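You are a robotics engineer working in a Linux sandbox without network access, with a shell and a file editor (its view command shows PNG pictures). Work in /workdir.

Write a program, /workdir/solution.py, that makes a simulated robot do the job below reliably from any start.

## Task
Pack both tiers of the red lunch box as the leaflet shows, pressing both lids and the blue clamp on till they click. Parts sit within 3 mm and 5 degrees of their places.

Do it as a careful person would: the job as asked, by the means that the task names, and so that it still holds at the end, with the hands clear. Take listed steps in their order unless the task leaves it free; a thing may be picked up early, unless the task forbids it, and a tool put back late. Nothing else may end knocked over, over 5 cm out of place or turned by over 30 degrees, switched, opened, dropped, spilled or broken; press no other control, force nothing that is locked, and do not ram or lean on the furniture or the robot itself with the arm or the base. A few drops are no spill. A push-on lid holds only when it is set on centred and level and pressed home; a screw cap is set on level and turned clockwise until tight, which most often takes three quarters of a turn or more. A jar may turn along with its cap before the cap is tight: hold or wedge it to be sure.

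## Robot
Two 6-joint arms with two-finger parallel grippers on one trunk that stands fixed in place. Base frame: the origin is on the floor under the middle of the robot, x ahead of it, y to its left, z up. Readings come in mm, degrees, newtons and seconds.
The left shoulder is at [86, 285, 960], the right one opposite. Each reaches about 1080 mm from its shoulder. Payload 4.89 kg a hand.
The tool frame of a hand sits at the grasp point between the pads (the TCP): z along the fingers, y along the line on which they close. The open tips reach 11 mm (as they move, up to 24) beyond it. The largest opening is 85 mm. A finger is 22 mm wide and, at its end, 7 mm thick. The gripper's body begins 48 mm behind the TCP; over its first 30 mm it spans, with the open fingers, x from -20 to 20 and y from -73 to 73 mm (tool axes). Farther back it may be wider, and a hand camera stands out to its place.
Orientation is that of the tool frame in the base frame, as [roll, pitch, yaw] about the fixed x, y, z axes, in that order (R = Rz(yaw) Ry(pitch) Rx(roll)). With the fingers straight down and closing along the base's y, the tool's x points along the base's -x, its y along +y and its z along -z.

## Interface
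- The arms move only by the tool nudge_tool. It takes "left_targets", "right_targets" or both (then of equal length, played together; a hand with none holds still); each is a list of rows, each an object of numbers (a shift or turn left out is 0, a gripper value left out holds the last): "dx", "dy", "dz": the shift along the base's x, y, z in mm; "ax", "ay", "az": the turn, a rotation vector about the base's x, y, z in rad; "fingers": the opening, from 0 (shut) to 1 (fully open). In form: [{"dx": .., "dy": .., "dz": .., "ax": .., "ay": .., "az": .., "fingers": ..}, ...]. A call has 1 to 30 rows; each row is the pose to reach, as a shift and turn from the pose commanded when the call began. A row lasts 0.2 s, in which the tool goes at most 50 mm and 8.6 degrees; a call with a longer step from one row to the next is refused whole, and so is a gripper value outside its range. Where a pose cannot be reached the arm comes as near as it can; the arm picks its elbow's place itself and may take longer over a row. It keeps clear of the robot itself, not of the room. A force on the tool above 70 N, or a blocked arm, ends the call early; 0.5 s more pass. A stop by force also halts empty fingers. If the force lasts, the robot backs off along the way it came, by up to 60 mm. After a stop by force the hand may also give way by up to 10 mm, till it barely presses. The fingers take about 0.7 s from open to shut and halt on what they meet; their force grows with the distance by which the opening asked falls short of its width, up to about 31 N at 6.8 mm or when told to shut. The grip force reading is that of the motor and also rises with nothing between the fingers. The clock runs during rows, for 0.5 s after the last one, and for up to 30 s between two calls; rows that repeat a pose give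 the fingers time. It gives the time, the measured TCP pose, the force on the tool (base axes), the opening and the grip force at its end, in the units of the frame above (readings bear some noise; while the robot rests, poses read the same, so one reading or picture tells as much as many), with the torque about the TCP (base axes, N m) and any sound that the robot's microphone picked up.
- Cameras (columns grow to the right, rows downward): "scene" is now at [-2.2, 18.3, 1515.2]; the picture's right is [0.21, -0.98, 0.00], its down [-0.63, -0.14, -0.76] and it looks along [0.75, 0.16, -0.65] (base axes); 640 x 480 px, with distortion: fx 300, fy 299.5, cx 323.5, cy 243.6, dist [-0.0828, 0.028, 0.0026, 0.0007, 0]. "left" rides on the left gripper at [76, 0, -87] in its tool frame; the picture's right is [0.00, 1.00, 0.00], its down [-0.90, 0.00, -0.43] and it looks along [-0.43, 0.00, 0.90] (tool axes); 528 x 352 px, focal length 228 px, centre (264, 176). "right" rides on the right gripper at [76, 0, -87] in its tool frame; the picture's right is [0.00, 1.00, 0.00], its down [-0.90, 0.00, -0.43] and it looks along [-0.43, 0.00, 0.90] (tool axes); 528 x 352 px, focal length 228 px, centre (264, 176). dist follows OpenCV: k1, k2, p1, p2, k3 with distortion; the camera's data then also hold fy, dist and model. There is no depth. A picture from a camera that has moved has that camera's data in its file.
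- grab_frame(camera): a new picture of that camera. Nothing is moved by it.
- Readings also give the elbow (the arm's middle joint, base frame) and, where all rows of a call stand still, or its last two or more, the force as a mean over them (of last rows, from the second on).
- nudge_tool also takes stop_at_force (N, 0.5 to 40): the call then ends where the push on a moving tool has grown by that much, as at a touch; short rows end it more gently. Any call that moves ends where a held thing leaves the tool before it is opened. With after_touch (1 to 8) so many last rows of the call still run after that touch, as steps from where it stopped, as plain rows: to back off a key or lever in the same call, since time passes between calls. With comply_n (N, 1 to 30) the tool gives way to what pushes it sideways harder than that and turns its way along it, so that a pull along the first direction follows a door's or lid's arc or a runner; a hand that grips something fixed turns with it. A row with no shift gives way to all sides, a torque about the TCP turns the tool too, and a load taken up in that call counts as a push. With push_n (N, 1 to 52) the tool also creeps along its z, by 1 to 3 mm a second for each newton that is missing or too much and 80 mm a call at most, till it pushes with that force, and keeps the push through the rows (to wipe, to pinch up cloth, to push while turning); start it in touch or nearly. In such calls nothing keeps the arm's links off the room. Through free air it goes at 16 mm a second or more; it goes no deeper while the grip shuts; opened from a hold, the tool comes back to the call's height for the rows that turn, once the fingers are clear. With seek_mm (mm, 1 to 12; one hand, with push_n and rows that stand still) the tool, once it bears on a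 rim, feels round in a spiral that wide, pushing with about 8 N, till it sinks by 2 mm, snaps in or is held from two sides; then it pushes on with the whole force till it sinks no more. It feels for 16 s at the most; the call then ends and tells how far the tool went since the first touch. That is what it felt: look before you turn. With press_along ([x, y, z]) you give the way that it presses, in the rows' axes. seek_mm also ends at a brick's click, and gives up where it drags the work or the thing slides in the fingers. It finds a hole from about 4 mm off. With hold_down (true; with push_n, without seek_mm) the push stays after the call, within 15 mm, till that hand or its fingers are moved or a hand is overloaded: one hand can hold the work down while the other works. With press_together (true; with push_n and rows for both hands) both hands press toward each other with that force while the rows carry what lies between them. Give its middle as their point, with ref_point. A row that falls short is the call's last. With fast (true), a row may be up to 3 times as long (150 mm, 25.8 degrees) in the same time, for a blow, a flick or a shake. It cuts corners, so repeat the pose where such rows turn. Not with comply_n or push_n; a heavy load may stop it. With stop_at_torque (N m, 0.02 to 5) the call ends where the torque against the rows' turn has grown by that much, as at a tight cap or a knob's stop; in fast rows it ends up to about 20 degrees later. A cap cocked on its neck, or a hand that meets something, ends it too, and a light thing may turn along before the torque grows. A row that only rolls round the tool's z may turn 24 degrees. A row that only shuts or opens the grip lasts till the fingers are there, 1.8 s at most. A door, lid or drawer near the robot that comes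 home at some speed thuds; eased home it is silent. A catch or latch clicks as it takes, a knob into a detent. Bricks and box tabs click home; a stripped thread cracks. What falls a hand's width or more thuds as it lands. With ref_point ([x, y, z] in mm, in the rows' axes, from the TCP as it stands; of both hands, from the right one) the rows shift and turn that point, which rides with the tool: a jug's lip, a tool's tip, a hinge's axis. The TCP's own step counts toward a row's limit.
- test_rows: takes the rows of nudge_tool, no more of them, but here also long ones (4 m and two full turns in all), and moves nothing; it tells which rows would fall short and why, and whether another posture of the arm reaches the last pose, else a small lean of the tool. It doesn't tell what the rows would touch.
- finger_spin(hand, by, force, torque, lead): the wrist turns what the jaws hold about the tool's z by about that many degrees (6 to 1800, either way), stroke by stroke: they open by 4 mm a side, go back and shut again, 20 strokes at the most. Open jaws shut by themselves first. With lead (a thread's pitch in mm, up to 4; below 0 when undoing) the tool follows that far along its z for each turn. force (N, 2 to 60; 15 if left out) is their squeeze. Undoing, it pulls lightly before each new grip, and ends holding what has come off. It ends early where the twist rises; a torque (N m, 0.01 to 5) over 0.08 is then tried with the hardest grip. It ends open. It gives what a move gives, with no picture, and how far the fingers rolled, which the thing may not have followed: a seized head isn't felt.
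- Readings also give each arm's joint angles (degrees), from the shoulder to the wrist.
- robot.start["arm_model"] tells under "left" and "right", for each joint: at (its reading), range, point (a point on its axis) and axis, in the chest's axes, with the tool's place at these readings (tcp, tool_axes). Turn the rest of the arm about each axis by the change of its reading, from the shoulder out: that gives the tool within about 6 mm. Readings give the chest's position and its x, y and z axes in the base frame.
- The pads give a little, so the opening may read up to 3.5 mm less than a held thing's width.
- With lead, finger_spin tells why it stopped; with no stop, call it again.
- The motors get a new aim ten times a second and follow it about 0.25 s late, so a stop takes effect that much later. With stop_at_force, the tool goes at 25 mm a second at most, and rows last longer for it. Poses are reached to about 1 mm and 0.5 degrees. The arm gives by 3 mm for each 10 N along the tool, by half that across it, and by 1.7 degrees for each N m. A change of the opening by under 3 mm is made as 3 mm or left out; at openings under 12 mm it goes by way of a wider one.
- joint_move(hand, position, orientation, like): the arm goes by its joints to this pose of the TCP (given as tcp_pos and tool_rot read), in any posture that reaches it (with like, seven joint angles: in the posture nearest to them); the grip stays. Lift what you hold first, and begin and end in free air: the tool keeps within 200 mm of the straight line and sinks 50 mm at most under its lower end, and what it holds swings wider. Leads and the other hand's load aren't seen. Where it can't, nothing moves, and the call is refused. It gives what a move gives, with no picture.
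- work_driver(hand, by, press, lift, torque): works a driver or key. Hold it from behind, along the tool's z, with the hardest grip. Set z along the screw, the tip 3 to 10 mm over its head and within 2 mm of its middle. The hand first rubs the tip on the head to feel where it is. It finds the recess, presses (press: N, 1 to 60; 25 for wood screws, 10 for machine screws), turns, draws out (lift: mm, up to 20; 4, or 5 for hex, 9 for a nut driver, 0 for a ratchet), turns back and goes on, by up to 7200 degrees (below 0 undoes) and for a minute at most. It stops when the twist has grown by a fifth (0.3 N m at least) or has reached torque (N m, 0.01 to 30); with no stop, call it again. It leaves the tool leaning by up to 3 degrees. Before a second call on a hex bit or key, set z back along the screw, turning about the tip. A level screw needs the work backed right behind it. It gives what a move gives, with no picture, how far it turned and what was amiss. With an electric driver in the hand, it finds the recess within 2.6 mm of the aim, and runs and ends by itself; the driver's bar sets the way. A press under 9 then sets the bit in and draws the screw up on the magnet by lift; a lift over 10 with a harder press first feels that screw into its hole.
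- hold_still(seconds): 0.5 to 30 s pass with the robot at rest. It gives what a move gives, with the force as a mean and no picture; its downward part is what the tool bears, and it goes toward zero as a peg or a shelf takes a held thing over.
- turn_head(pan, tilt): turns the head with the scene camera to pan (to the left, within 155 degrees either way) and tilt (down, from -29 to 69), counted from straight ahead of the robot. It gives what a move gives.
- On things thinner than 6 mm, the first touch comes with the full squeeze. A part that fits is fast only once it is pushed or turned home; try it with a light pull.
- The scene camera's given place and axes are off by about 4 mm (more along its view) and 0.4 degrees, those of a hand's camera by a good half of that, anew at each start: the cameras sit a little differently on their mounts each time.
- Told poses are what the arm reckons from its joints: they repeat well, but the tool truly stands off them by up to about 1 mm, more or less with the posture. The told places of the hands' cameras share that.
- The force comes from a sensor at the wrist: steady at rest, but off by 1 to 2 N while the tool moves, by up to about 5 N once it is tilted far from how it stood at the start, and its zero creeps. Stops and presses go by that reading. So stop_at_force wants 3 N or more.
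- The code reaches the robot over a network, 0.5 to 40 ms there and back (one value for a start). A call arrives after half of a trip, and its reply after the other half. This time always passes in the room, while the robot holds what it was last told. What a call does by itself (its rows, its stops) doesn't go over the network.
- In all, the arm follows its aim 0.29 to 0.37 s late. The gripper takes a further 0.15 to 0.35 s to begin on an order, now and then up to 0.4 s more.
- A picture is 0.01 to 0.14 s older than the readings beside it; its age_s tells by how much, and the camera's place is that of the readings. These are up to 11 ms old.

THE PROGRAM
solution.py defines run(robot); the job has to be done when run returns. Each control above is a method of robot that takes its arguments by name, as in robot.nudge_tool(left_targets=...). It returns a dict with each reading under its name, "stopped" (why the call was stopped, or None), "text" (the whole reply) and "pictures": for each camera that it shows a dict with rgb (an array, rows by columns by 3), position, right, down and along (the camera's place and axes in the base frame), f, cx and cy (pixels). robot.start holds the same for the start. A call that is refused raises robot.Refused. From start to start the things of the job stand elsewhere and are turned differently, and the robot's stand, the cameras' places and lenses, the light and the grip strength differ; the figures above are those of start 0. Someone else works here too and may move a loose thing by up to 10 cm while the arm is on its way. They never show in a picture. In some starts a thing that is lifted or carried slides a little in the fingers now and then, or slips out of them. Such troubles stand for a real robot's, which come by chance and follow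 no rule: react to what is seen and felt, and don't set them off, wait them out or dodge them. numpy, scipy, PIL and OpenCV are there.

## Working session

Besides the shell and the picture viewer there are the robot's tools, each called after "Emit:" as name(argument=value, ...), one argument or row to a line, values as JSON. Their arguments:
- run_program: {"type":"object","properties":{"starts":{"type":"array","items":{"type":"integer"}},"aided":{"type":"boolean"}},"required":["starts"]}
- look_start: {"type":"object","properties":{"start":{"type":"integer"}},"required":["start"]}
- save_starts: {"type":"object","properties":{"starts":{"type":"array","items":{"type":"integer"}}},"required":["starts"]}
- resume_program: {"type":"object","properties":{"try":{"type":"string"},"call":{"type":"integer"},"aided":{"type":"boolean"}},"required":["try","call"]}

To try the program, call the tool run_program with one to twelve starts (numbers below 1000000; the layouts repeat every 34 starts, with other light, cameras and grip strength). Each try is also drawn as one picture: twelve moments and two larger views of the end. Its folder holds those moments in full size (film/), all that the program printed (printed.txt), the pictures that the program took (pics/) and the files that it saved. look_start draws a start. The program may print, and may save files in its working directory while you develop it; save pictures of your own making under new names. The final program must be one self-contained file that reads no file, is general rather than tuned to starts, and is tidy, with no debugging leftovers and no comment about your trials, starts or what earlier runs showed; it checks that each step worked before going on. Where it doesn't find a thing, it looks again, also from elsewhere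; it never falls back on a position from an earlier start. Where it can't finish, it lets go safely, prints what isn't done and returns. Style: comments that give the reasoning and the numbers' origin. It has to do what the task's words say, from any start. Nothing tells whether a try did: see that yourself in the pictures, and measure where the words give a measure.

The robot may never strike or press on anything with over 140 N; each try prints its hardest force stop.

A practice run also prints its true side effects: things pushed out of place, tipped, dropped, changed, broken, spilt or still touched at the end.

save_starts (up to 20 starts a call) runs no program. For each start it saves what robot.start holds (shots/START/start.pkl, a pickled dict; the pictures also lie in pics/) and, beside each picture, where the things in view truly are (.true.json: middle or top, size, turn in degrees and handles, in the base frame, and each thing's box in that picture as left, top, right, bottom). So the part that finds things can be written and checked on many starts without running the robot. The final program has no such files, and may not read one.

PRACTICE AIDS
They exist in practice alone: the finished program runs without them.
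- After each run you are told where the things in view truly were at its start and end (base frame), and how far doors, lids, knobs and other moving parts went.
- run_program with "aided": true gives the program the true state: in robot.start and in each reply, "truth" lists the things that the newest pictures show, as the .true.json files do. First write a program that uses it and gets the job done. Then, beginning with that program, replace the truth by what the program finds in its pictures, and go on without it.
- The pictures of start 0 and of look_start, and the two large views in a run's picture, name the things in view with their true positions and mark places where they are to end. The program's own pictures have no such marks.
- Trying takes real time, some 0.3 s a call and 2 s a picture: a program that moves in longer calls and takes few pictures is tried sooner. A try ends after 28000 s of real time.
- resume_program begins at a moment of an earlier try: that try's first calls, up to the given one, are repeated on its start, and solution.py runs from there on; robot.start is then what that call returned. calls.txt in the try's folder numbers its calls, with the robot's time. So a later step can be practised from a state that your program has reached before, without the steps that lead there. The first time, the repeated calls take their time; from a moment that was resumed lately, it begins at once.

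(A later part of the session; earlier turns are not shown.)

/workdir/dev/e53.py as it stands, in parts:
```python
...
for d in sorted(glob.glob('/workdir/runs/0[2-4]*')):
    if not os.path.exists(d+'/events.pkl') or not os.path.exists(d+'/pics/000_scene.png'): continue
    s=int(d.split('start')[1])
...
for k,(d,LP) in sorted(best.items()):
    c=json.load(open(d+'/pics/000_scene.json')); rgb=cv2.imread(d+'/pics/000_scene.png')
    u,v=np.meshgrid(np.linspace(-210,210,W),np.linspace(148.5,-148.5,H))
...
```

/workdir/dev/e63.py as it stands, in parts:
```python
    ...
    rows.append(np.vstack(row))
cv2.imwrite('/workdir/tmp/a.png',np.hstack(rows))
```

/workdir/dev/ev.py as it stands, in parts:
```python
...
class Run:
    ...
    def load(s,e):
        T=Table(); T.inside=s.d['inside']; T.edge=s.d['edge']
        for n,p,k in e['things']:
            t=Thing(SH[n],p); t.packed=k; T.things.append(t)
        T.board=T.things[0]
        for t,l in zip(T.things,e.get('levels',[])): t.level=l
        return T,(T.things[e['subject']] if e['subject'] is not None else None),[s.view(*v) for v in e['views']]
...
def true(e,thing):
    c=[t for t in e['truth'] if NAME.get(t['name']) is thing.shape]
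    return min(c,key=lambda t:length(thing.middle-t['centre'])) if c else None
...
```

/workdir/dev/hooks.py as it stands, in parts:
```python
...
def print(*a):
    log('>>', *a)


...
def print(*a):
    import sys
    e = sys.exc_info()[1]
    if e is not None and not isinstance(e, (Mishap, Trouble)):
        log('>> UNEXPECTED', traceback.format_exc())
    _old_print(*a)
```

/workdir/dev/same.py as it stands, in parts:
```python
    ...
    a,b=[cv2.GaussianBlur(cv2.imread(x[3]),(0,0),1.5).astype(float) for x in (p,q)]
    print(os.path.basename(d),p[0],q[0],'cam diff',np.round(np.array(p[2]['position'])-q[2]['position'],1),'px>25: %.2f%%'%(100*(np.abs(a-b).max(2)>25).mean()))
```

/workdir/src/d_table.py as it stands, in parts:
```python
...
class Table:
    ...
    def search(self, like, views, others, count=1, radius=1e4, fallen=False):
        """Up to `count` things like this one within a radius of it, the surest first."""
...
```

View /workdir/dev/packed1.png

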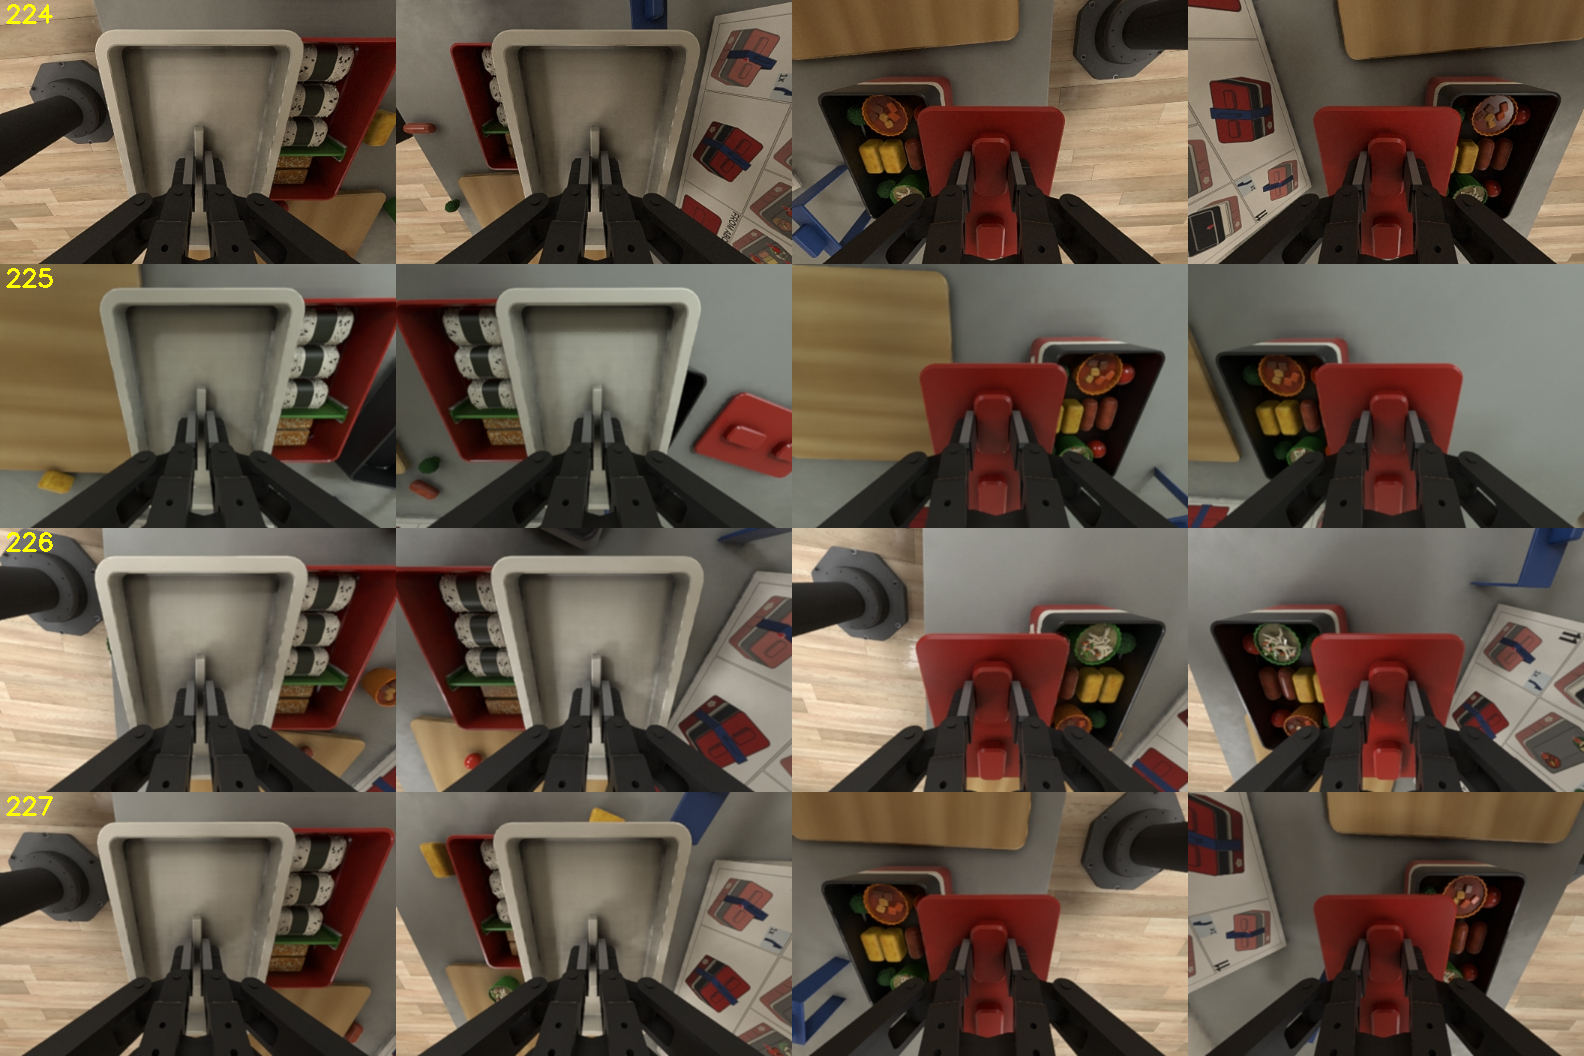

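View /workdir/dev/packed2.png

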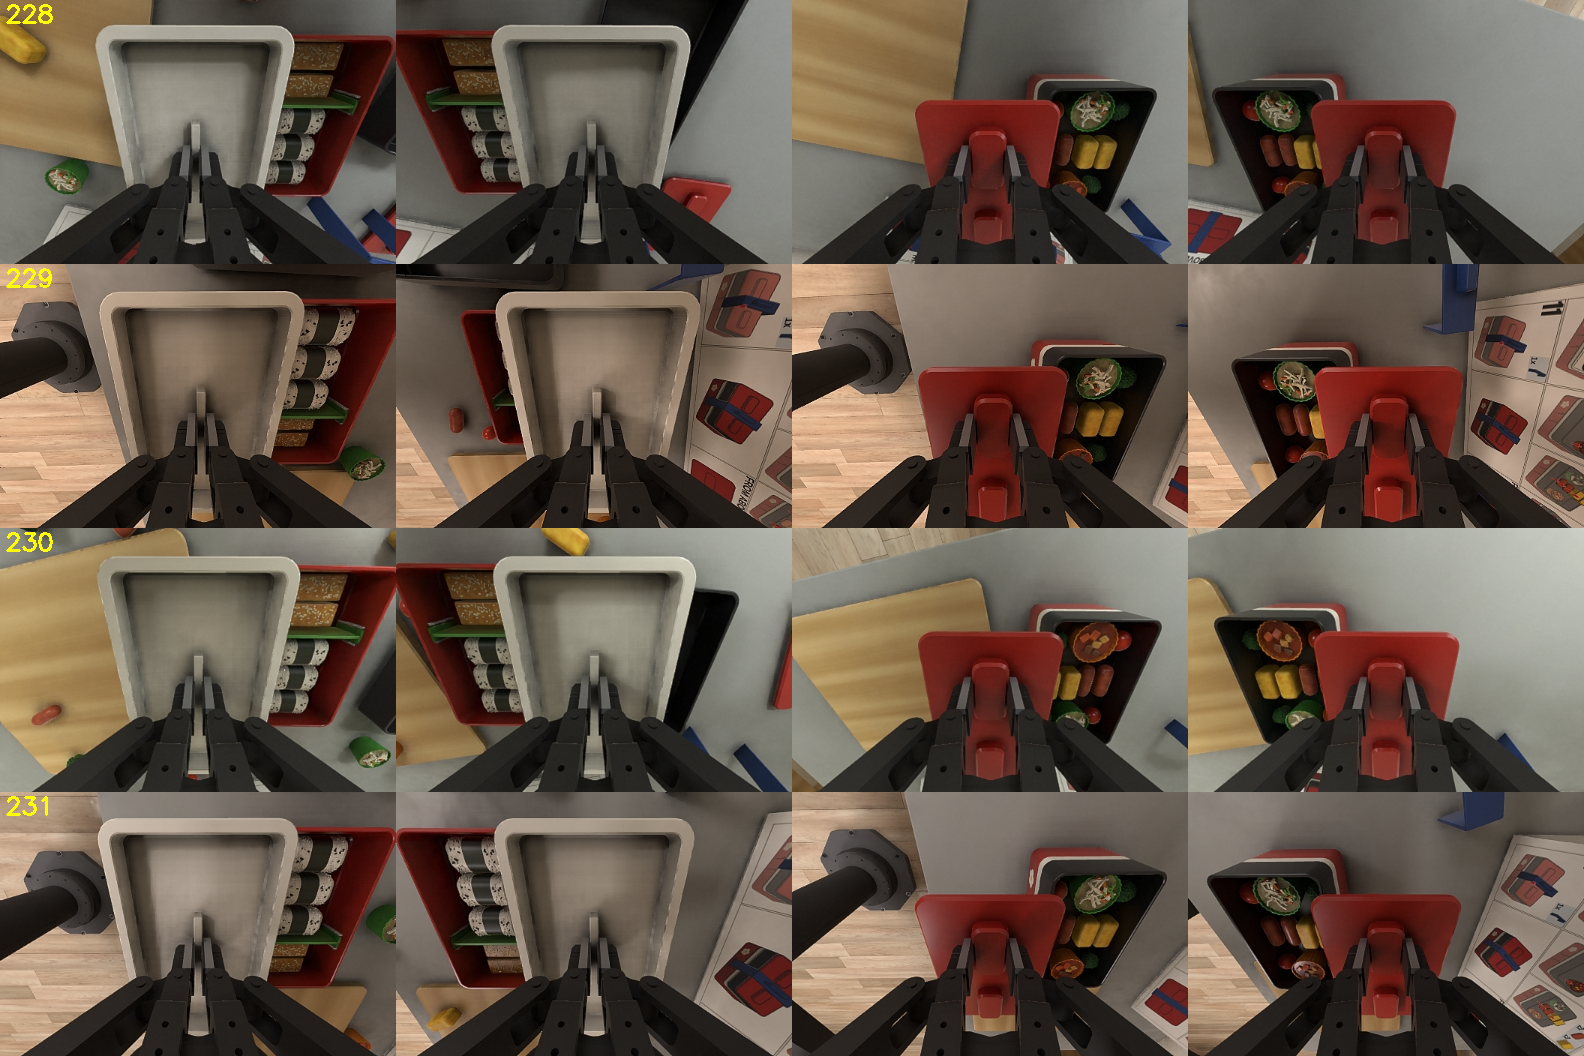

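```bash
cd /workdir/dev; cat > audit.py <<'E'
import sys,glob,pickle,numpy as np,re
n=bad=flip=0; tilts={}
for r in sys.argv[1:]:
  for d in sorted(glob.glob(f'/workdir/runs/{r}_*')):
    try: ev=pickle.load(open(d+'/events.pkl','rb'))
    except Exception: continue
    if isinstance(ev,dict): ev=ev['events']
    wrong=fl=False; last={}
    for e in ev:
        T={t['name']:t for t in e['truth']}
        M={nm:(p,k) for nm,p,k in e['things']}
        b=M.get('lunch box') or M.get('box')
        if 'lunch box' in T and b and e['call']>120:
            a=np.radians(T['lunch box']['yaw']); wrong|= b[0][:2,0]@[np.cos(a),np.sin(a)]<0
            c=np.array(T['lunch box']['centre'])
            for t in e['truth']:
                if np.hypot(*(np.array(t['centre'])-c)[:2])<85: last[(t['name'],)+tuple(np.round((np.array(t['centre'])-c)[:2]/1e3))]=t
        if b and M['upper tier'][1]: fl=M['upper tier'][0][:3,0]@b[0][:3,0]<0
    up=[]
    for l in open(d+'/log.txt'):
        m=re.search(r'check (.+?) ok .*tilt (\d+)',l)
        if m and int(m[2])>4 and m[1] not in('tomato','sausage'): up.append((m[1],int(m[2])))
    n+=1; bad+=wrong; flip+=fl
    if wrong or up: print(d[-12:],'BOX WRONG'*bool(wrong),up)
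print(n,'runs; box end wrong',bad,'; tier reversed',flip)
E
python audit.py 040 041 042 043 044 048 049
```

```text
042_start152  [('omelette slice', 180)]
048_start186  [('omelette slice', 180)]
80 runs; box end wrong 0 ; tier reversed 23
```

```bash
cd /workdir/dev; cat > leafs.py <<'E'
# the leaflet's panels 3, 4, 7, 8, 9 from one run of each layout
import glob,pickle,json,numpy as np,cv2,os
seen={}
for d in sorted(glob.glob('/workdir/runs/04[0-9]_*'),reverse=True):
    s=int(d.split('start')[-1])%34
    if s in seen or not os.path.exists(d+'/events.pkl') or not os.path.exists(d+'/pics/000_left.png'): continue
    ev=pickle.load(open(d+'/events.pkl','rb'))
    if isinstance(ev,dict): ev=ev['events']
    if not ev: continue
    L=[p for nm,p,k in ev[0]['things'] if 'leaf' in nm][0]
    c,sn=np.cos(np.radians(30)),np.sin(np.radians(30))
    u,v=np.meshgrid(np.linspace(-205,205,400),np.linspace(110,-75,180))
    P=np.stack([u,-v*sn,v*c],-1); P=np.stack([u,0*u,v],-1)@np.array([[1,0,0],[0,c,-sn],[0,sn,c]])
    P=P@L[:3,:3].T+L[:3,3]
    acc=np.zeros(P.shape); w=np.zeros(P.shape[:2])
    for f in glob.glob(d+'/pics/*_[lr]*.json'):
        if int(os.path.basename(f).split('_')[0])>110: continue
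        j=json.load(open(f)); q=P-j['position']; z=q@j['along']
        x=j['cx']+j['f']*(q@j['right'])/z; y=j['cy']+j['f']*(q@j['down'])/z
        ok=(z>50)&(x>1)&(x<526)&(y>1)&(y<350)&~((y>130)&(abs(x-264)<(y-60)*1.4))
        if not ok.any(): continue
        im=cv2.remap(cv2.imread(f[:-5]+'.png'),x.astype('f4'),y.astype('f4'),cv2.INTER_LINEAR)
        k=ok*(300/np.linalg.norm(q,axis=-1))**12; acc+=im*k[...,None]; w+=k
    im=acc/np.maximum(w,1e-12)[...,None]; im=np.clip(im*215/np.percentile(im,80),0,255).astype('u1')
    cv2.putText(im,str(s),(2,16),0,.6,(255,0,0),2); seen[s]=im
print(sorted(seen))
ims=[seen[k] for k in sorted(seen)]
while len(ims)%4: ims.append(ims[0]*0)
cv2.imwrite('/workdir/tmp/a.png',np.vstack([np.hstack(ims[k:k+4]) for k in range(0,len(ims),4)]))
E
python leafs.py
```

```text
[0, 1, 2, 3, 4, 5, 6, 7, 8, 9, 10, 11, 12, 13, 14, 15, 16, 17, 18, 19, 20, 21, 22, 23, 24, 25, 26, 27, 28, 29, 30, 31, 32, 33]/workdir/dev/leafs.py:24: RuntimeWarning: divide by zero encountered in divide
  im=acc/np.maximum(w,1e-12)[...,None]; im=np.clip(im*215/np.percentile(im,80),0,255).astype('u1')
/workdir/dev/leafs.py:24: RuntimeWarning: invalid value encountered in divide
  im=acc/np.maximum(w,1e-12)[...,None]; im=np.clip(im*215/np.percentile(im,80),0,255).astype('u1')
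/workdir/dev/leafs.py:24: RuntimeWarning: invalid value encountered in cast
  im=acc/np.maximum(w,1e-12)[...,None]; im=np.clip(im*215/np.percentile(im,80),0,255).astype('u1')
```

View /workdir/tmp/a.png

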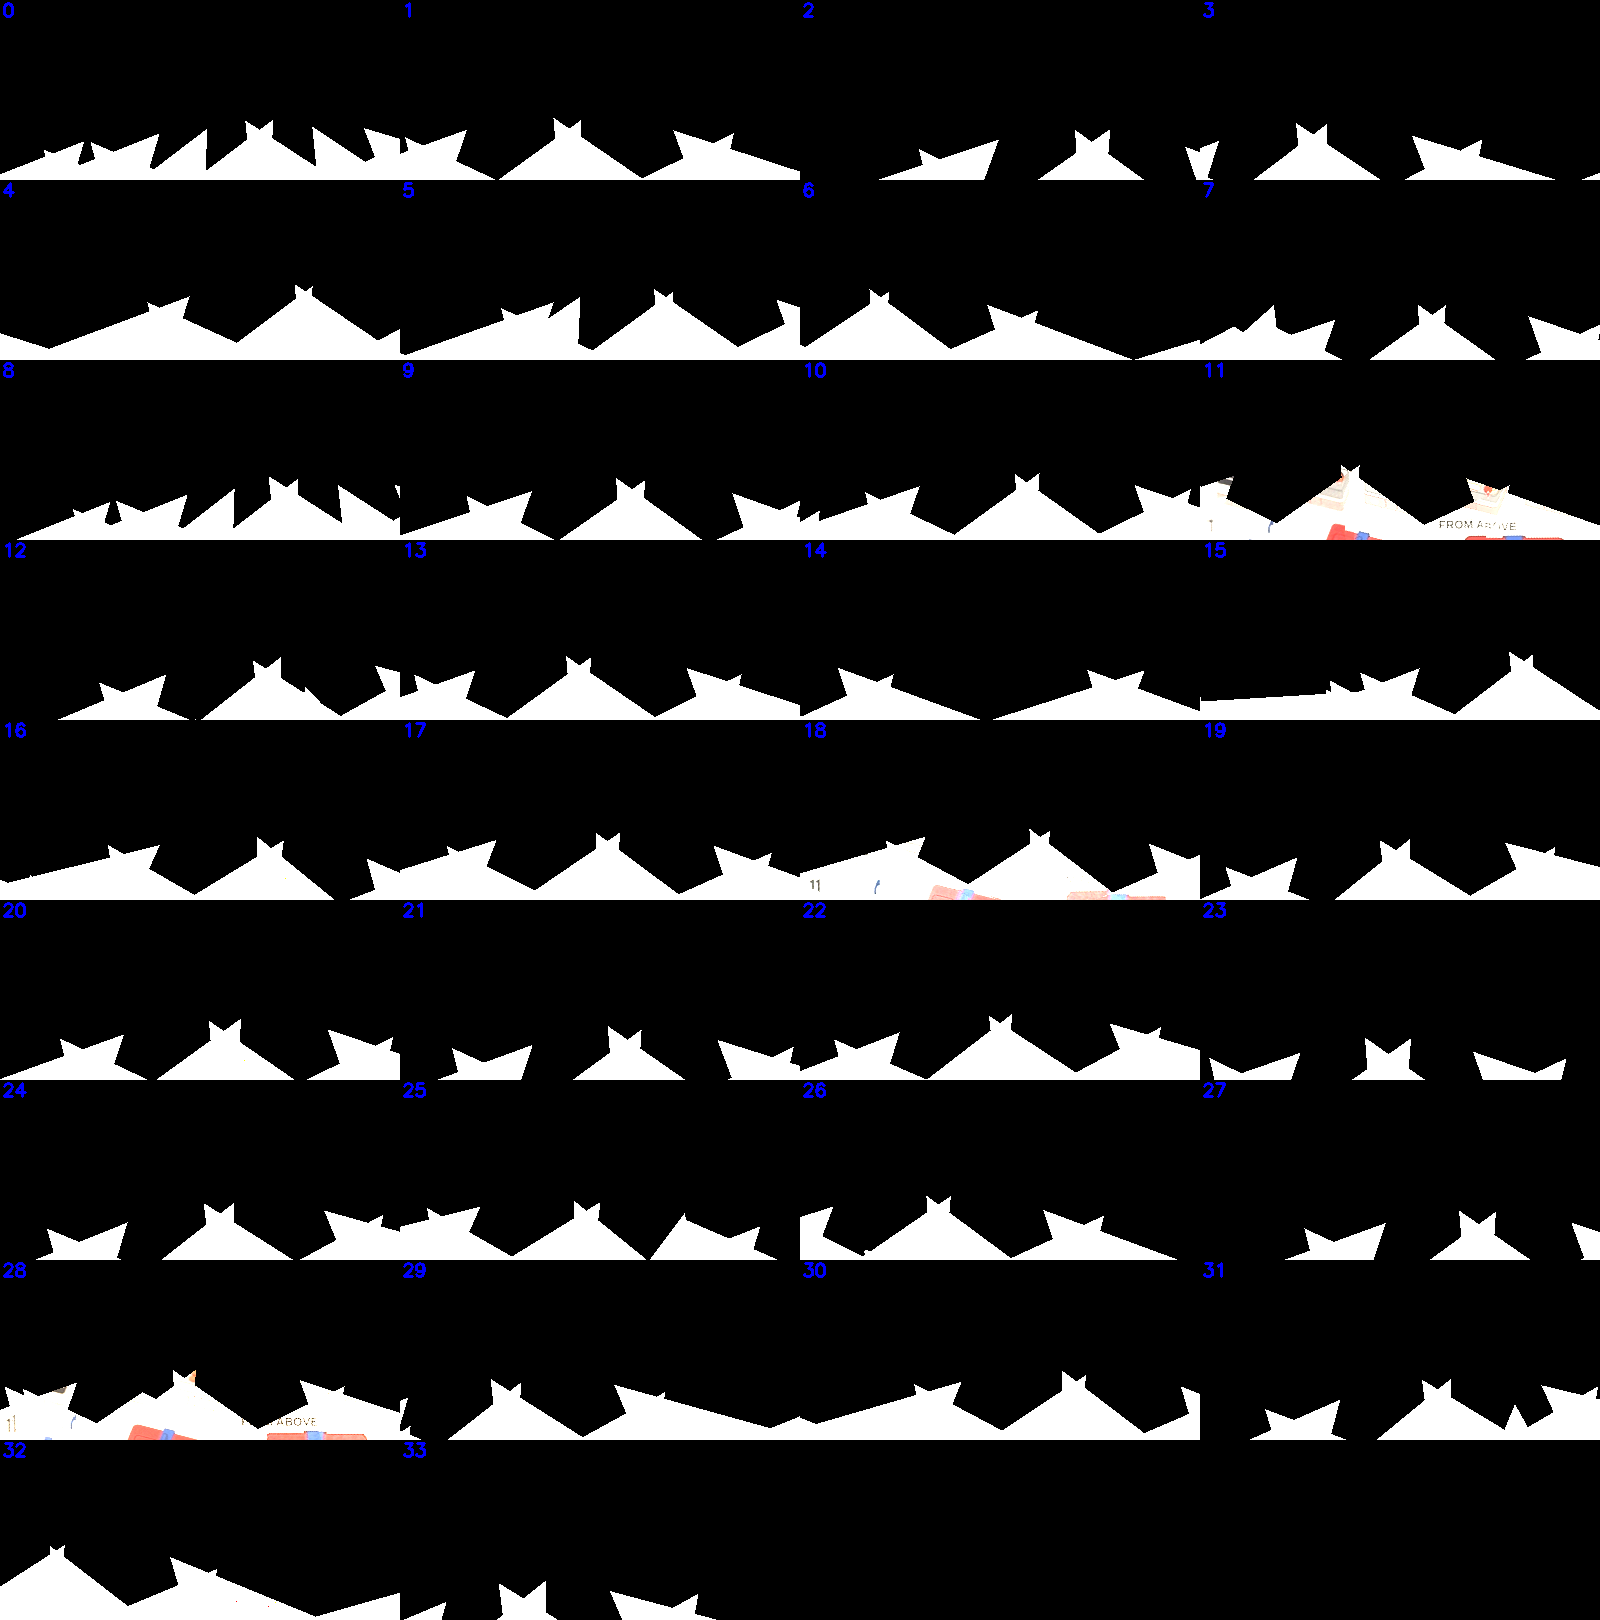

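```bash
cd /workdir/dev; sed -i "s/        if int(os.path.basename(f).split('_')\[0\])>110: continue/        pass/; s/np.linspace(-205,205,400),np.linspace(110,-75,180)/np.linspace(-125,125,260),np.linspace(30,-62,100)/; s/\*\*12; acc/**8; acc/; s/while len(ims)%4/while len(ims)%5/; s/ims\[k:k+4\]) for k in range(0,len(ims),4)/ims[k:k+5]) for k in range(0,len(ims),5)/; s/np.percentile(im,80)/max(np.percentile(im,90),60)/" leafs.py; python leafs.py 2>&1 | tail -1
```

```text
[0, 1, 2, 3, 4, 5, 6, 7, 8, 9, 10, 11, 12, 13, 14, 15, 16, 17, 18, 19, 20, 21, 22, 23, 24, 25, 26, 27, 28, 29, 30, 31, 32, 33]
```

View /workdir/tmp/a.png

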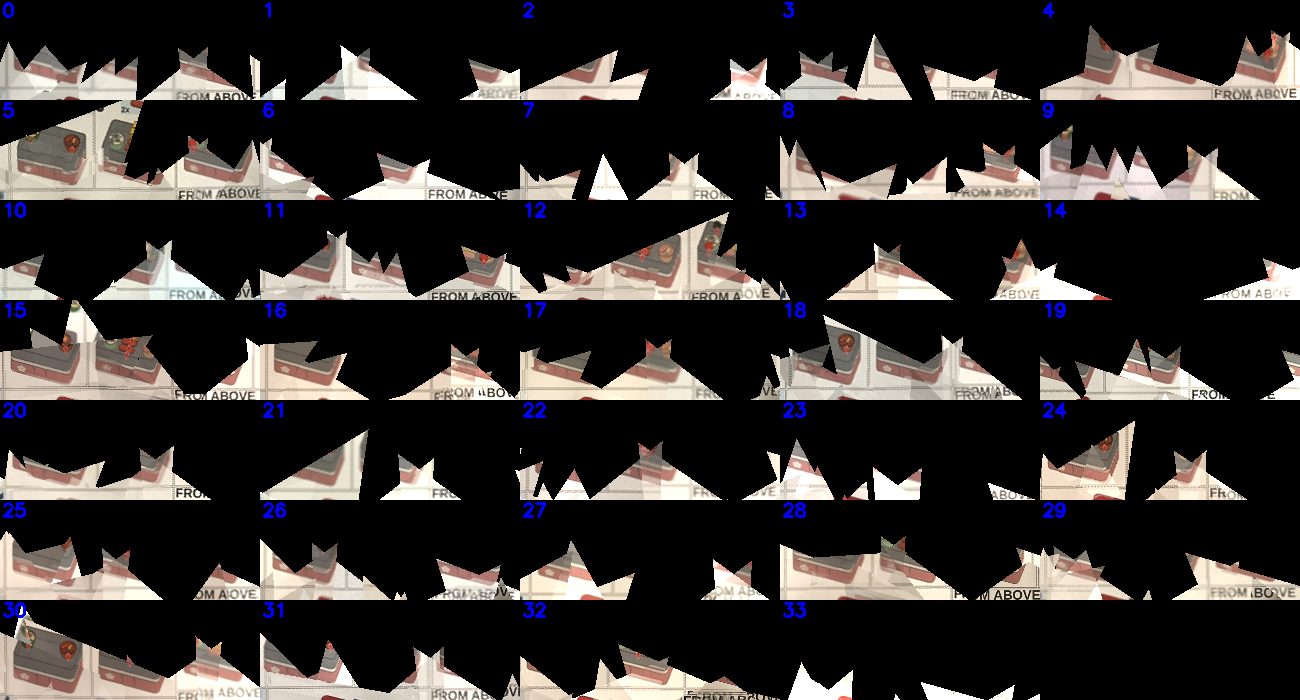

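```bash
cd /workdir/dev; cat > leafs2.py <<'E'
import glob,pickle,json,numpy as np,cv2,os
seen={}
for d in sorted(glob.glob('/workdir/runs/0[34][0-9]_*'),reverse=True):
    s=int(d.split('start')[-1])%34
    if not os.path.exists(d+'/events.pkl') or not os.path.exists(d+'/pics/000_scene.png'): continue
    try: ev=pickle.load(open(d+'/events.pkl','rb'))
    except Exception: continue
    if isinstance(ev,dict): ev=ev['events']
    if not ev: continue
    L=[p for nm,p,k in ev[0]['things'] if 'leaf' in nm][0]
    c,sn=np.cos(np.radians(30)),np.sin(np.radians(30))
    u,v=np.meshgrid(np.linspace(-205,205,320),np.linspace(125,-65,148))
    P=np.stack([u,0*u,v],-1)@np.array([[1,0,0],[0,c,-sn],[0,sn,c]]); P=P@L[:3,:3].T+L[:3,3]
    j=json.load(open(d+'/pics/000_scene.json')); q=(P-j['position'])@np.array([j['right'],j['down'],j['along']]).T
    K=np.array([[j['f'],0,j['cx']],[0,j.get('fy',j['f']),j['cy']],[0,0,1.]])
    px=cv2.projectPoints(q.reshape(-1,3),np.zeros(3),np.zeros(3),K,np.array(j.get('dist',[0]*5),float))[0].reshape(*u.shape,2).astype('f4')
    f=sorted(glob.glob(d+'/film/*.png'))
    for name in [d+'/pics/000_scene.png',f[-1]]:
        src=cv2.imread(name)
        if src.shape[:2]!=(480,640): continue
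        im=cv2.remap(src,px[...,0],px[...,1],cv2.INTER_CUBIC).astype('f4')
        im*=215/np.percentile(im.reshape(-1,3),85,axis=0)
        seen.setdefault(s,[]).append(im)
ref=np.median([i for v in seen.values() for i in v],0).astype('f4'); g=lambda i:cv2.GaussianBlur(i.mean(2),(0,0),1)
out=[]
for s in sorted(seen):
    al=[]
    for im in seen[s]:
        try:
            cc,W=cv2.findTransformECC(g(ref),g(im),np.eye(2,3,dtype='f4'),cv2.MOTION_AFFINE,(3,60,1e-4))
            al.append((cc,cv2.warpAffine(im,W,im.shape[1::-1],flags=cv2.WARP_INVERSE_MAP|cv2.INTER_CUBIC,borderMode=1)))
        except cv2.error: pass
    best=max(a[0] for a in al); im=np.mean([a[1] for a in al if a[0]>best-.04],0)
    m=im.mean(2,keepdims=True); im=np.clip(m+(im-m)*2.2,0,255).astype('u1')
    cv2.putText(im,f'{s} {best:.2f}',(2,12),0,.45,(255,0,0),1); out.append(im)
while len(out)%5: out.append(out[0]*0)
cv2.imwrite('/workdir/tmp/a.png',np.vstack([np.hstack(out[k:k+5]) for k in range(0,len(out),5)]))
E
python leafs2.py 2>&1 | tail -3
```

```text
(no output)
```

View /workdir/tmp/a.png

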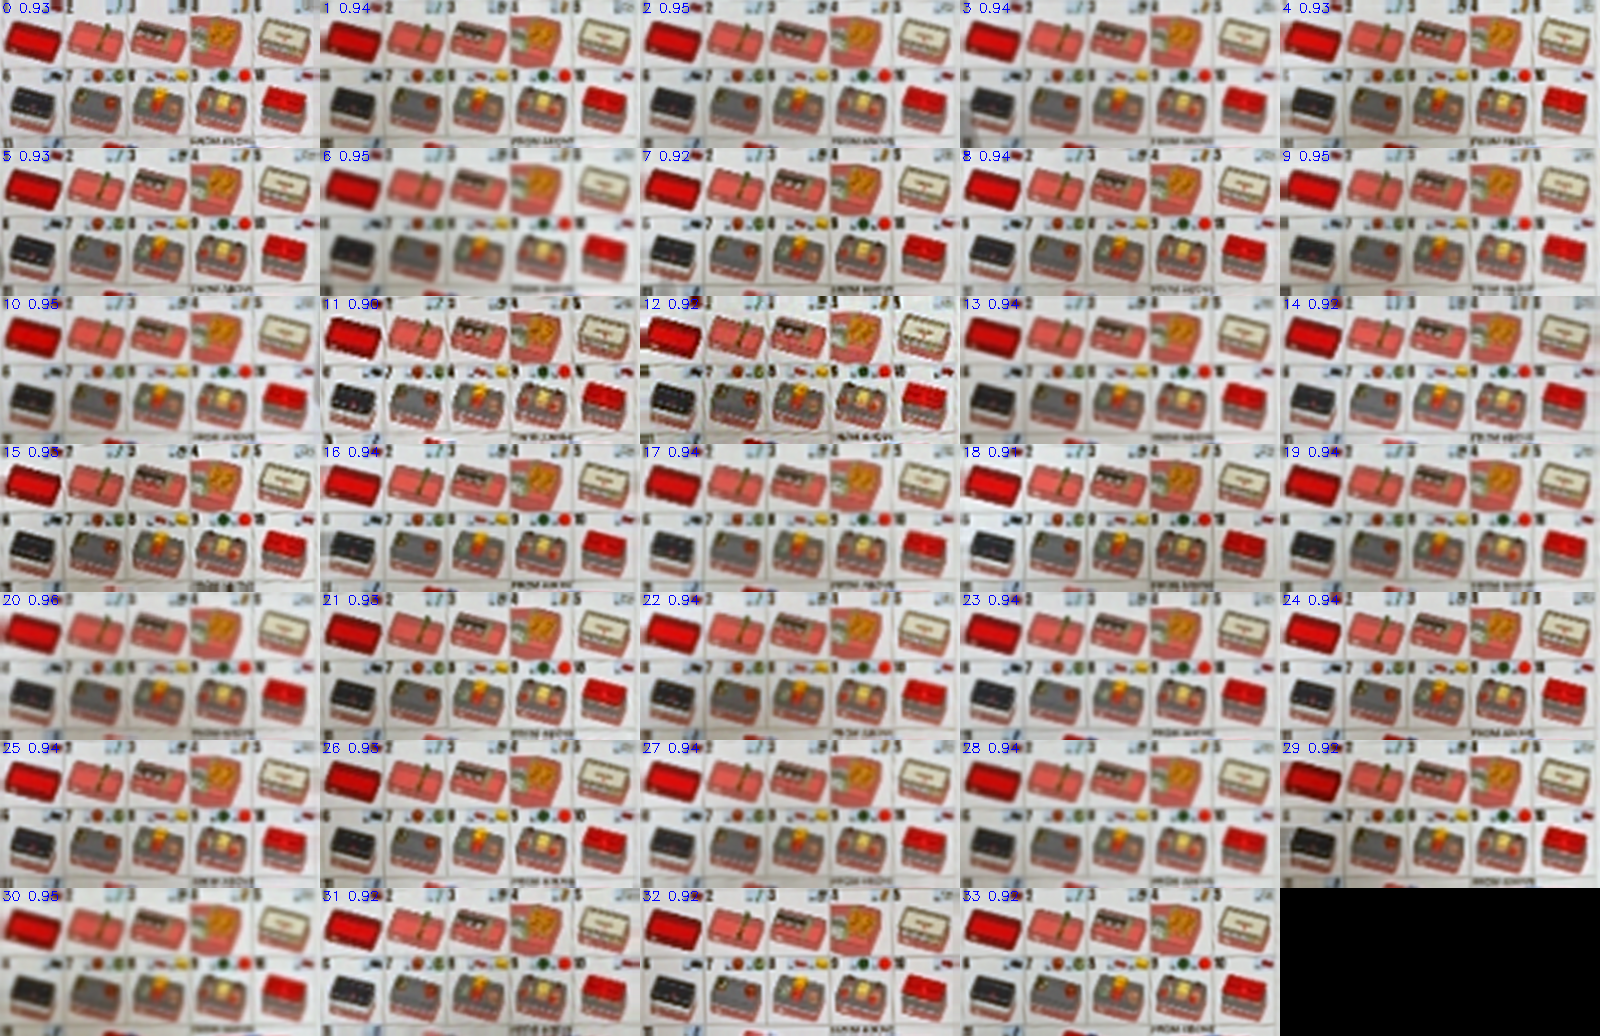

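```bash
cd /workdir/dev; cat > om.py <<'E'
import glob,pickle,json,numpy as np,cv2,os
rows=[]
for d in ['048_start186','042_start152']:
    d='/workdir/runs/'+d
    ev=pickle.load(open(d+'/events.pkl','rb'))
    if isinstance(ev,dict): ev=ev['events']
    out={}
    for e in ev:
        if not e['views']: continue
        n,side=e['views'][-1][:2]
        fs=sorted(glob.glob(d+'/pics/*_[lr]*.json'),key=lambda f:int(os.path.basename(f).split('_')[0]))
        fs=[f for f in fs if not os.path.basename(f).startswith('000')]
        for v in e['views']:
          f=fs[v[0]-1] if v[0]-1<len(fs) else None
          if not f: continue
          j=json.load(open(f))
          for t in e['truth']:
            if t['name']!='omelette slice': continue
            q=np.array(t['centre'])-j['position']; z=q@j['along']
            x=264+228*q@j['right']/z; y=176+228*q@j['down']/z
            if z<40 or not(30<x<498 and 30<y<300): continue
            r=int(228*28/z); im=cv2.imread(f[:-5]+'.png'); c=cv2.getRectSubPix(im,(2*r,2*r),(x,y))
            yel=((c[...,2].astype(int)-c[...,0])>60).mean()
            if yel>.2: out.setdefault(int(round(t['tilt']/90)*90),{})[(f,round(x))]=(z,cv2.resize(c,(200,200),interpolation=cv2.INTER_CUBIC))
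    for k in sorted(out):
        ims=[v[1] for v in sorted(out[k].values(),key=lambda v:v[0])[:7]]
        ims+= [np.zeros((200,200,3),'u1')]*(7-len(ims)); r=np.hstack(ims); r=np.clip(r*1.25,0,255).astype('u1'); cv2.putText(r,f'tilt {k}',(2,16),0,.6,(255,255,255),2); rows.append(r)
cv2.imwrite('/workdir/tmp/a.png',np.vstack(rows))
E
python om.py; grep -n "OMELETTE = " -A3 ../src/b_shapes.py; python - <<'E'
import json,glob
for s in range(34):
    for f in glob.glob(f'/workdir/shots/{s}/pics/*scene.true.json'):
        print([ (s,t['tilt']) for t in json.load(open(f))['things'] if t['name']=='omelette slice' and t['tilt']>3] or '',end='')
E
```

```text
83:OMELETTE = Shape('omelette slice', 'yellow', [cushion((40.3, 20.3, 24.2), 5)], form='long')
84-SAUSAGE = Shape('sausage', 'sausage',
85-                [lying(lathed([(r, s * x) for r, x in ((8.8, 14.2), (7.6, 18), (4.8, 20.9), (1.5, 22))
86-                               for s in (-1, 1)], 16), 8.8)], form='long')
[(0, 90)][(7, 90)][(16, 23), (16, 90)][(21, 23)][(22, 19)][(29, 20)]
```

View /workdir/tmp/a.png

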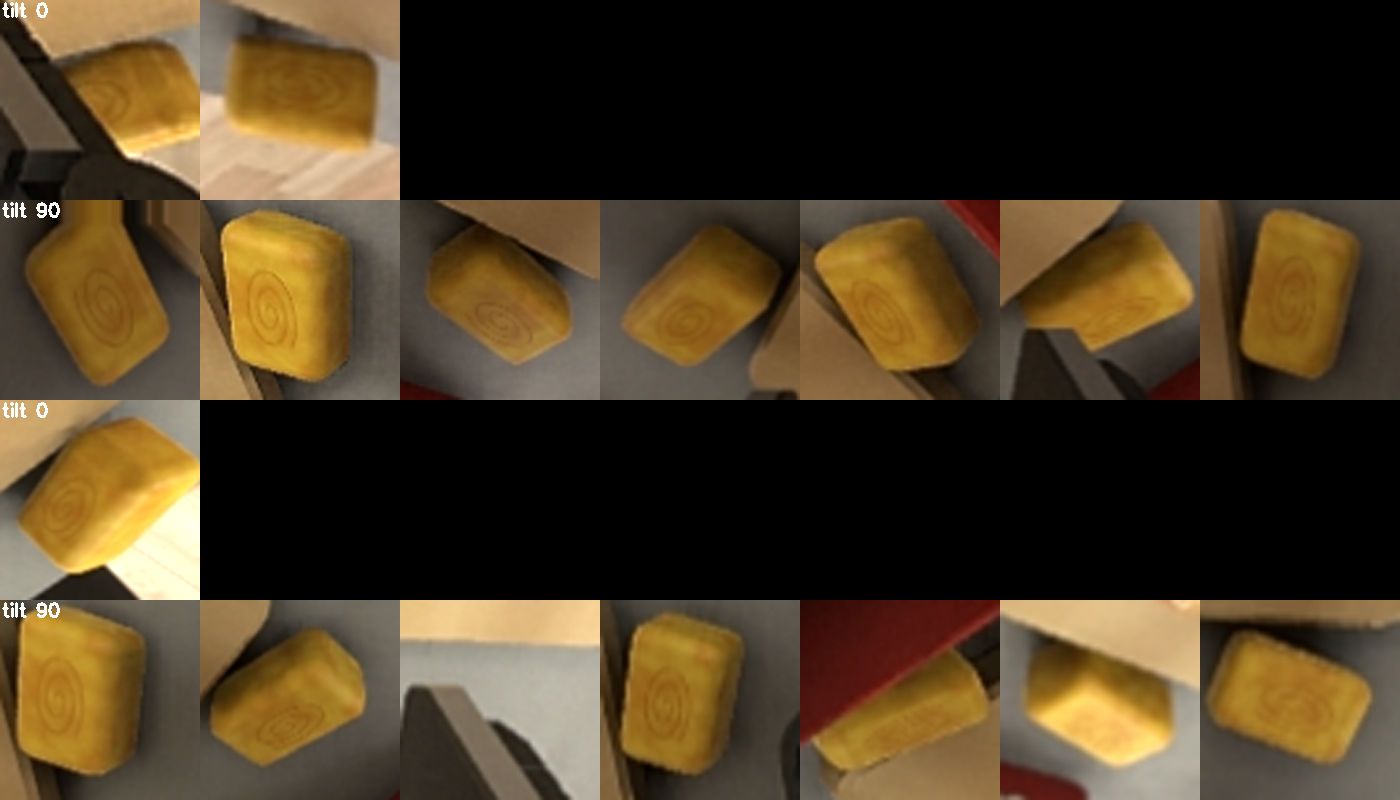

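```bash
cd /workdir; grep -n "SESAME" src/*.py | cut -c1-150; grep -n -B3 -A22 "^SESAME = " src/*.py | cut -c1-150 | cut -d- -f3- ; grep -n -A26 "^def strewn" src/c_vision.py | cut -d- -f2-; grep -n -A75 "^class View" src/c_vision.py | cut -d- -f2-; cat dev/ev.py
```

```text
src/b_shapes.py:96:SESAME = {shape: np.array([(x, y, shape.half[2]) for x, y in seeds]) for shape, seeds in (
src/c_vision.py:332:    seeds, middle = SESAME[shape], poses[:, :3, 3].mean(0)
src/d_table.py:15:SESAME_TRIALS = {shape: np.array([pose(axes=turn(X * a) @ turn(Z * b)) @ pose(shift)
src/d_table.py:261:            if thing.shape in SESAME:
src/d_table.py:282:        if thing.shape in SESAME:
src/d_table.py:283:            poses = np.vstack([start @ SESAME_TRIALS[thing.shape] for start in (thing.pose, self.settled(thing))])
                [block((-210, 210), (0, 1), (-148.5, 148.5)) @ turn(X * 30) + Z * 129])

# All rolls are strewn with black sesame in the same pattern, and all toast with white.
src/b_shapes.py:96:SESAME = {shape: np.array([(x, y, shape.half[2]) for x, y in seeds]) for shape, seeds in (
    (ROLL, ((-19.6, -5.6), (-18.2, 5.8), (-16.2, -3.2), (-11.8, 3.2), (11.6, 4.4), (13, 1.8), (16.8, 2.6),
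            (18, -5), (18.8, 4.6))),
    (TOAST, ((-22.8, -0.2), (-21, -8.2), (-20.6, 6.2), (-17.8, -1.6), (-14.2, 2), (-13.6, 6.6), (-12.6, -8.2),
             (-9.8, -1.2), (-9.2, 4.6), (-4.8, -2), (-2.2, 7.4), (0.6, 3), (2.4, -5.8), (6.2, 1.4), (8.6, -8.2),
             (12.6, -1), (13.2, -7), (15.4, 9), (16.4, -3), (18, 5.6), (21.6, -7.2), (22.2, 2.2))))}

# Ranges of hue, saturation and brightness, in a picture that is balanced on the
# grey table and scaled so that the table's brightness is 1.
COLOURS = {
    'table': ((-60, 300), (0, 0.13), (0.5, 1.35)),
    'white': ((-60, 300), (0, 0.2), (1.17, 9)),
    'black': ((-60, 300), (0, 0.45), (0, 0.42)),
    'red': ((-12, 10), (0.45, 1), (0.2, 9)),
    'tomato': ((-8, 10), (0.5, 1), (0.28, 9)),
    'sausage': ((7.5, 19), (0.35, 0.78), (0.45, 9)),
    'orange': ((10, 31), (0.55, 1), (0.3, 9)),
    'wood': ((27, 44), (0.2, 0.62), (0.4, 9)),
    'yellow': ((38, 52), (0.56, 1), (0.5, 9)),
    'green': ((70, 160), (0.22, 1), (0.12, 9)),
    'blue': ((205, 245), (0.28, 1), (0.12, 9)),
}
# Colours that may be taken for one another.
328:def strewn(shape, poses, views, others):
    """For each pose of a roll or toast, how much its sesame stands out in the views against
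    other spots on its top: about 1 where the pose is right, half that in a blurred picture,
    and up to 0.3 where it is wrong.  Where the top is not to be seen, it is taken as 0.33."""
    seeds, middle = SESAME[shape], poses[:, :3, 3].mean(0)
    spots = np.stack([np.c_[np.roll(seeds[:, 0], k * len(seeds) // 5), seeds[:, 1:]] for k in range(5)], 1)
    points = np.einsum('pij,skj->pski', poses[:, :3, :3], spots) + poses[:, None, None, :3, 3]
    total, weight, usual = 0.033, 0.1, 0.17 if shape is ROLL else 0.11
    for view in views:
        scale, blue = view.focal / length(view.eye - middle), view.rgb[..., 2] + np.float32(1)
        bare = cv2.morphologyEx(blue, cv2.MORPH_CLOSE if shape is ROLL else cv2.MORPH_OPEN, disc(int(5 * scale) | 1))
        pixels, facing = view.project(points), poses[:, None, :3, 2] @ unit(view.eye - middle)
        specks = view.read(cv2.GaussianBlur(np.abs(blue - bare) / np.maximum(blue, bare), (0, 0), scale / 2), pixels)
        seen = (facing > 0.35) & (view.read(view.free, pixels[..., 0, :]) > 0)
        seen[seen] = ~hidden(points[seen][:, 0], view.eye, others)
        share = seen * (facing * scale) ** 2
        total += (share * (specks[..., 0] - specks[..., 1:].mean(-1))).mean(1) / usual
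        weight += share.mean(1)
    return total / weight


def crowned(thing, views, others, tops):
    """How well each of these directions suits as a floret's top, -1 to 1: the stem is
    yellowish (red over blue by a fifth of the table's brightness) and the crown is not."""
    around, crown = unit(thing.shape.skin[:, :3]), 0
    points = thing.middle + 10 * around
    for view in views:
20:class View:
    """One picture, with the fingers masked out.  The camera's place is worked out from
    the tool's, so that what it measures shares the small errors of its own arm."""

    def __init__(self, rgb, camera, tool, opening):
        self.rgb, self.camera, self.tool = rgb, camera, tool
        self.size, self.centre = camera.size, camera.centre
        self.maps = {}
        self.update()
        self.free = self.finger_mask(opening)

    def update(self):
        """Takes over the camera's present calibration."""
        told, error = self.tool @ self.camera.mount, self.camera.error
        self.axes = turn(error[:3]) @ told[:3, :3].T
        self.eye = moved(told, error[3:6])
        self.focal = self.camera.focal * (1 + error[6] / 100)

    def project(self, points):
        local = (points - self.eye) @ self.axes.T
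        return local[..., :2] / np.maximum(local[..., 2:], 1) * self.focal + self.centre

    def paint(self, canvas, points, value):
        if ((points - self.eye) @ self.axes[2]).max() > 1:
            pixels = np.clip(self.project(points), -3e4, 3e4).round().astype(np.int32)
            cv2.fillConvexPoly(canvas, cv2.convexHull(pixels), value)

    def finger_mask(self, opening):
        fingers = np.zeros(self.size[::-1], np.uint8)
        for x0, x1, y0, y1, z0, z1 in hand_blocks(opening)[:7]:
            for side in (-1, 1):
                self.paint(fingers, moved(self.tool, block((x0, x1), (side * y0, side * y1), (z0, z1))), 1)
        # The border also covers the mount's error of a few mm.
        free = 1 - cv2.dilate(fingers, np.ones((11, 11)))
        free[:2] = free[-2:] = free[:, :2] = free[:, -2:] = 0
        return free

    def ignoring(self, thing):
        """A copy in which a part in the hand is masked out too."""
        cover, other = np.zeros_like(self.free), copy.copy(self)
        for points in thing.shape.outline:
            self.paint(cover, moved(thing.pose, points), 1)
        other.free = self.free * (1 - cv2.dilate(cover, disc(15)))
        self.level = other.level        # a white part must not pass for the table
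        return other

    def read(self, image, pixels):
        """The image's values at these pixels, 0 outside it."""
        flat = pixels.reshape(-1, 2).astype(np.float32)
        padded = np.vstack([flat, np.zeros((-len(flat) % 512 or 512, 2), np.float32)])
        values = cv2.remap(image, padded.reshape(-1, 512, 2), None, cv2.INTER_LINEAR)
        return values.reshape(len(padded), -1)[:len(flat)].reshape(pixels.shape[:-1] + image.shape[2:])

    def greys(self):
        """Places and colours of the roughly neutral pixels where the table may be."""
        pixels = self.project(block(np.arange(580, 1000, 5), np.arange(-560, 680, 5), [TABLE]))
        pixels = pixels[self.read(self.free, pixels) > 0]
        colours = self.read(self.rgb, pixels).astype(float)
        grey = (np.ptp(colours, axis=1) < 0.22 * colours.max(1)) & (colours.mean(1) > 60)
        return pixels[grey], colours[grey]

    def level(self):
        """The table's brightness, as a smooth function over the picture: the exposure
        changes from picture to picture, and the lamps light the table unevenly."""
        def terms(pixels):
            u, v = np.moveaxis((pixels - self.centre) / self.centre, -1, 0)
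            return np.stack([np.ones_like(u), u, v, u * u, u * v, v * v], -1)

        pixels, colours = self.greys()
        usual = 125.0
        known, brightness = terms(pixels), np.log(colours.mean(1) / usual)
        model = np.r_[np.median(np.r_[brightness, np.zeros(40)]), np.zeros(5)]
        for scale in (0.2, 0.1, 0.1, 0.07):
            weighted = known.T / (1 + ((brightness - known @ model) / scale) ** 2) ** 2
            model = np.linalg.solve(weighted @ known + 12 * np.eye(6), weighted @ brightness)
from data import *
np.set_printoptions(suppress=True, precision=2, linewidth=200)
SH={s.name:s for s in vars(sol).values() if isinstance(s,Shape)}
NAME = {'lunch box': BOX, 'box divider': DIVIDER, 'side dish tier': TIER, 'rice roll': ROLL, 'sesame toast finger': TOAST, 'salad cup': SALAD, 'stew cup': STEW, 'omelette slice': OMELETTE, 'small sausage': SAUSAGE, 'cherry tomato': TOMATO, 'broccoli floret': BROCCOLI}
class Run:
    def __init__(s,name):
        s.dir=f'/workdir/runs/{name}'; s.name=name; s.d=pickle.load(open(s.dir+'/events.pkl','rb')); s.cams={}
        for k,v in s.d['cameras'].items():
            c=Camera.__new__(Camera); c.__dict__.update(v); s.cams[k]=c
        s.events=s.d['events']
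        files=sorted((f for f in glob.glob(s.dir+'/pics/*.png') if not os.path.basename(f).startswith('000')),key=lambda f:int(os.path.basename(f).split('_')[0]))
        grabs=[int(l.split()[0]) for l in open(s.dir+'/calls.txt') if 'grab_frame' in l]
        s.files=dict(zip(grabs[::-1],files[::-1]))
    def view(s,n,side,tool,op):
        v=View(cv2.imread(s.files[n])[:,:,::-1].copy(),s.cams[side],tool,op); v.number=n; return v
    def load(s,e):
        T=Table(); T.inside=s.d['inside']; T.edge=s.d['edge']
        for n,p,k in e['things']:
            t=Thing(SH[n],p); t.packed=k; T.things.append(t)
        T.board=T.things[0]
        for t,l in zip(T.things,e.get('levels',[])): t.level=l
        return T,(T.things[e['subject']] if e['subject'] is not None else None),[s.view(*v) for v in e['views']]
    def select(s,kind,name=None):
        return [e for e in s.events if e['kind']==kind and e['subject'] is not None and name in (None,e['things'][e['subject']][0])]
def true(e,thing):
    c=[t for t in e['truth'] if NAME.get(t['name']) is thing.shape]
    return min(c,key=lambda t:length(thing.middle-t['centre'])) if c else None
def runs(*pats):
    return [Run(os.path.basename(d)) for p in pats for d in sorted(glob.glob(f'/workdir/runs/{p}*')) if os.path.exists(d+'/events.pkl')]
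```

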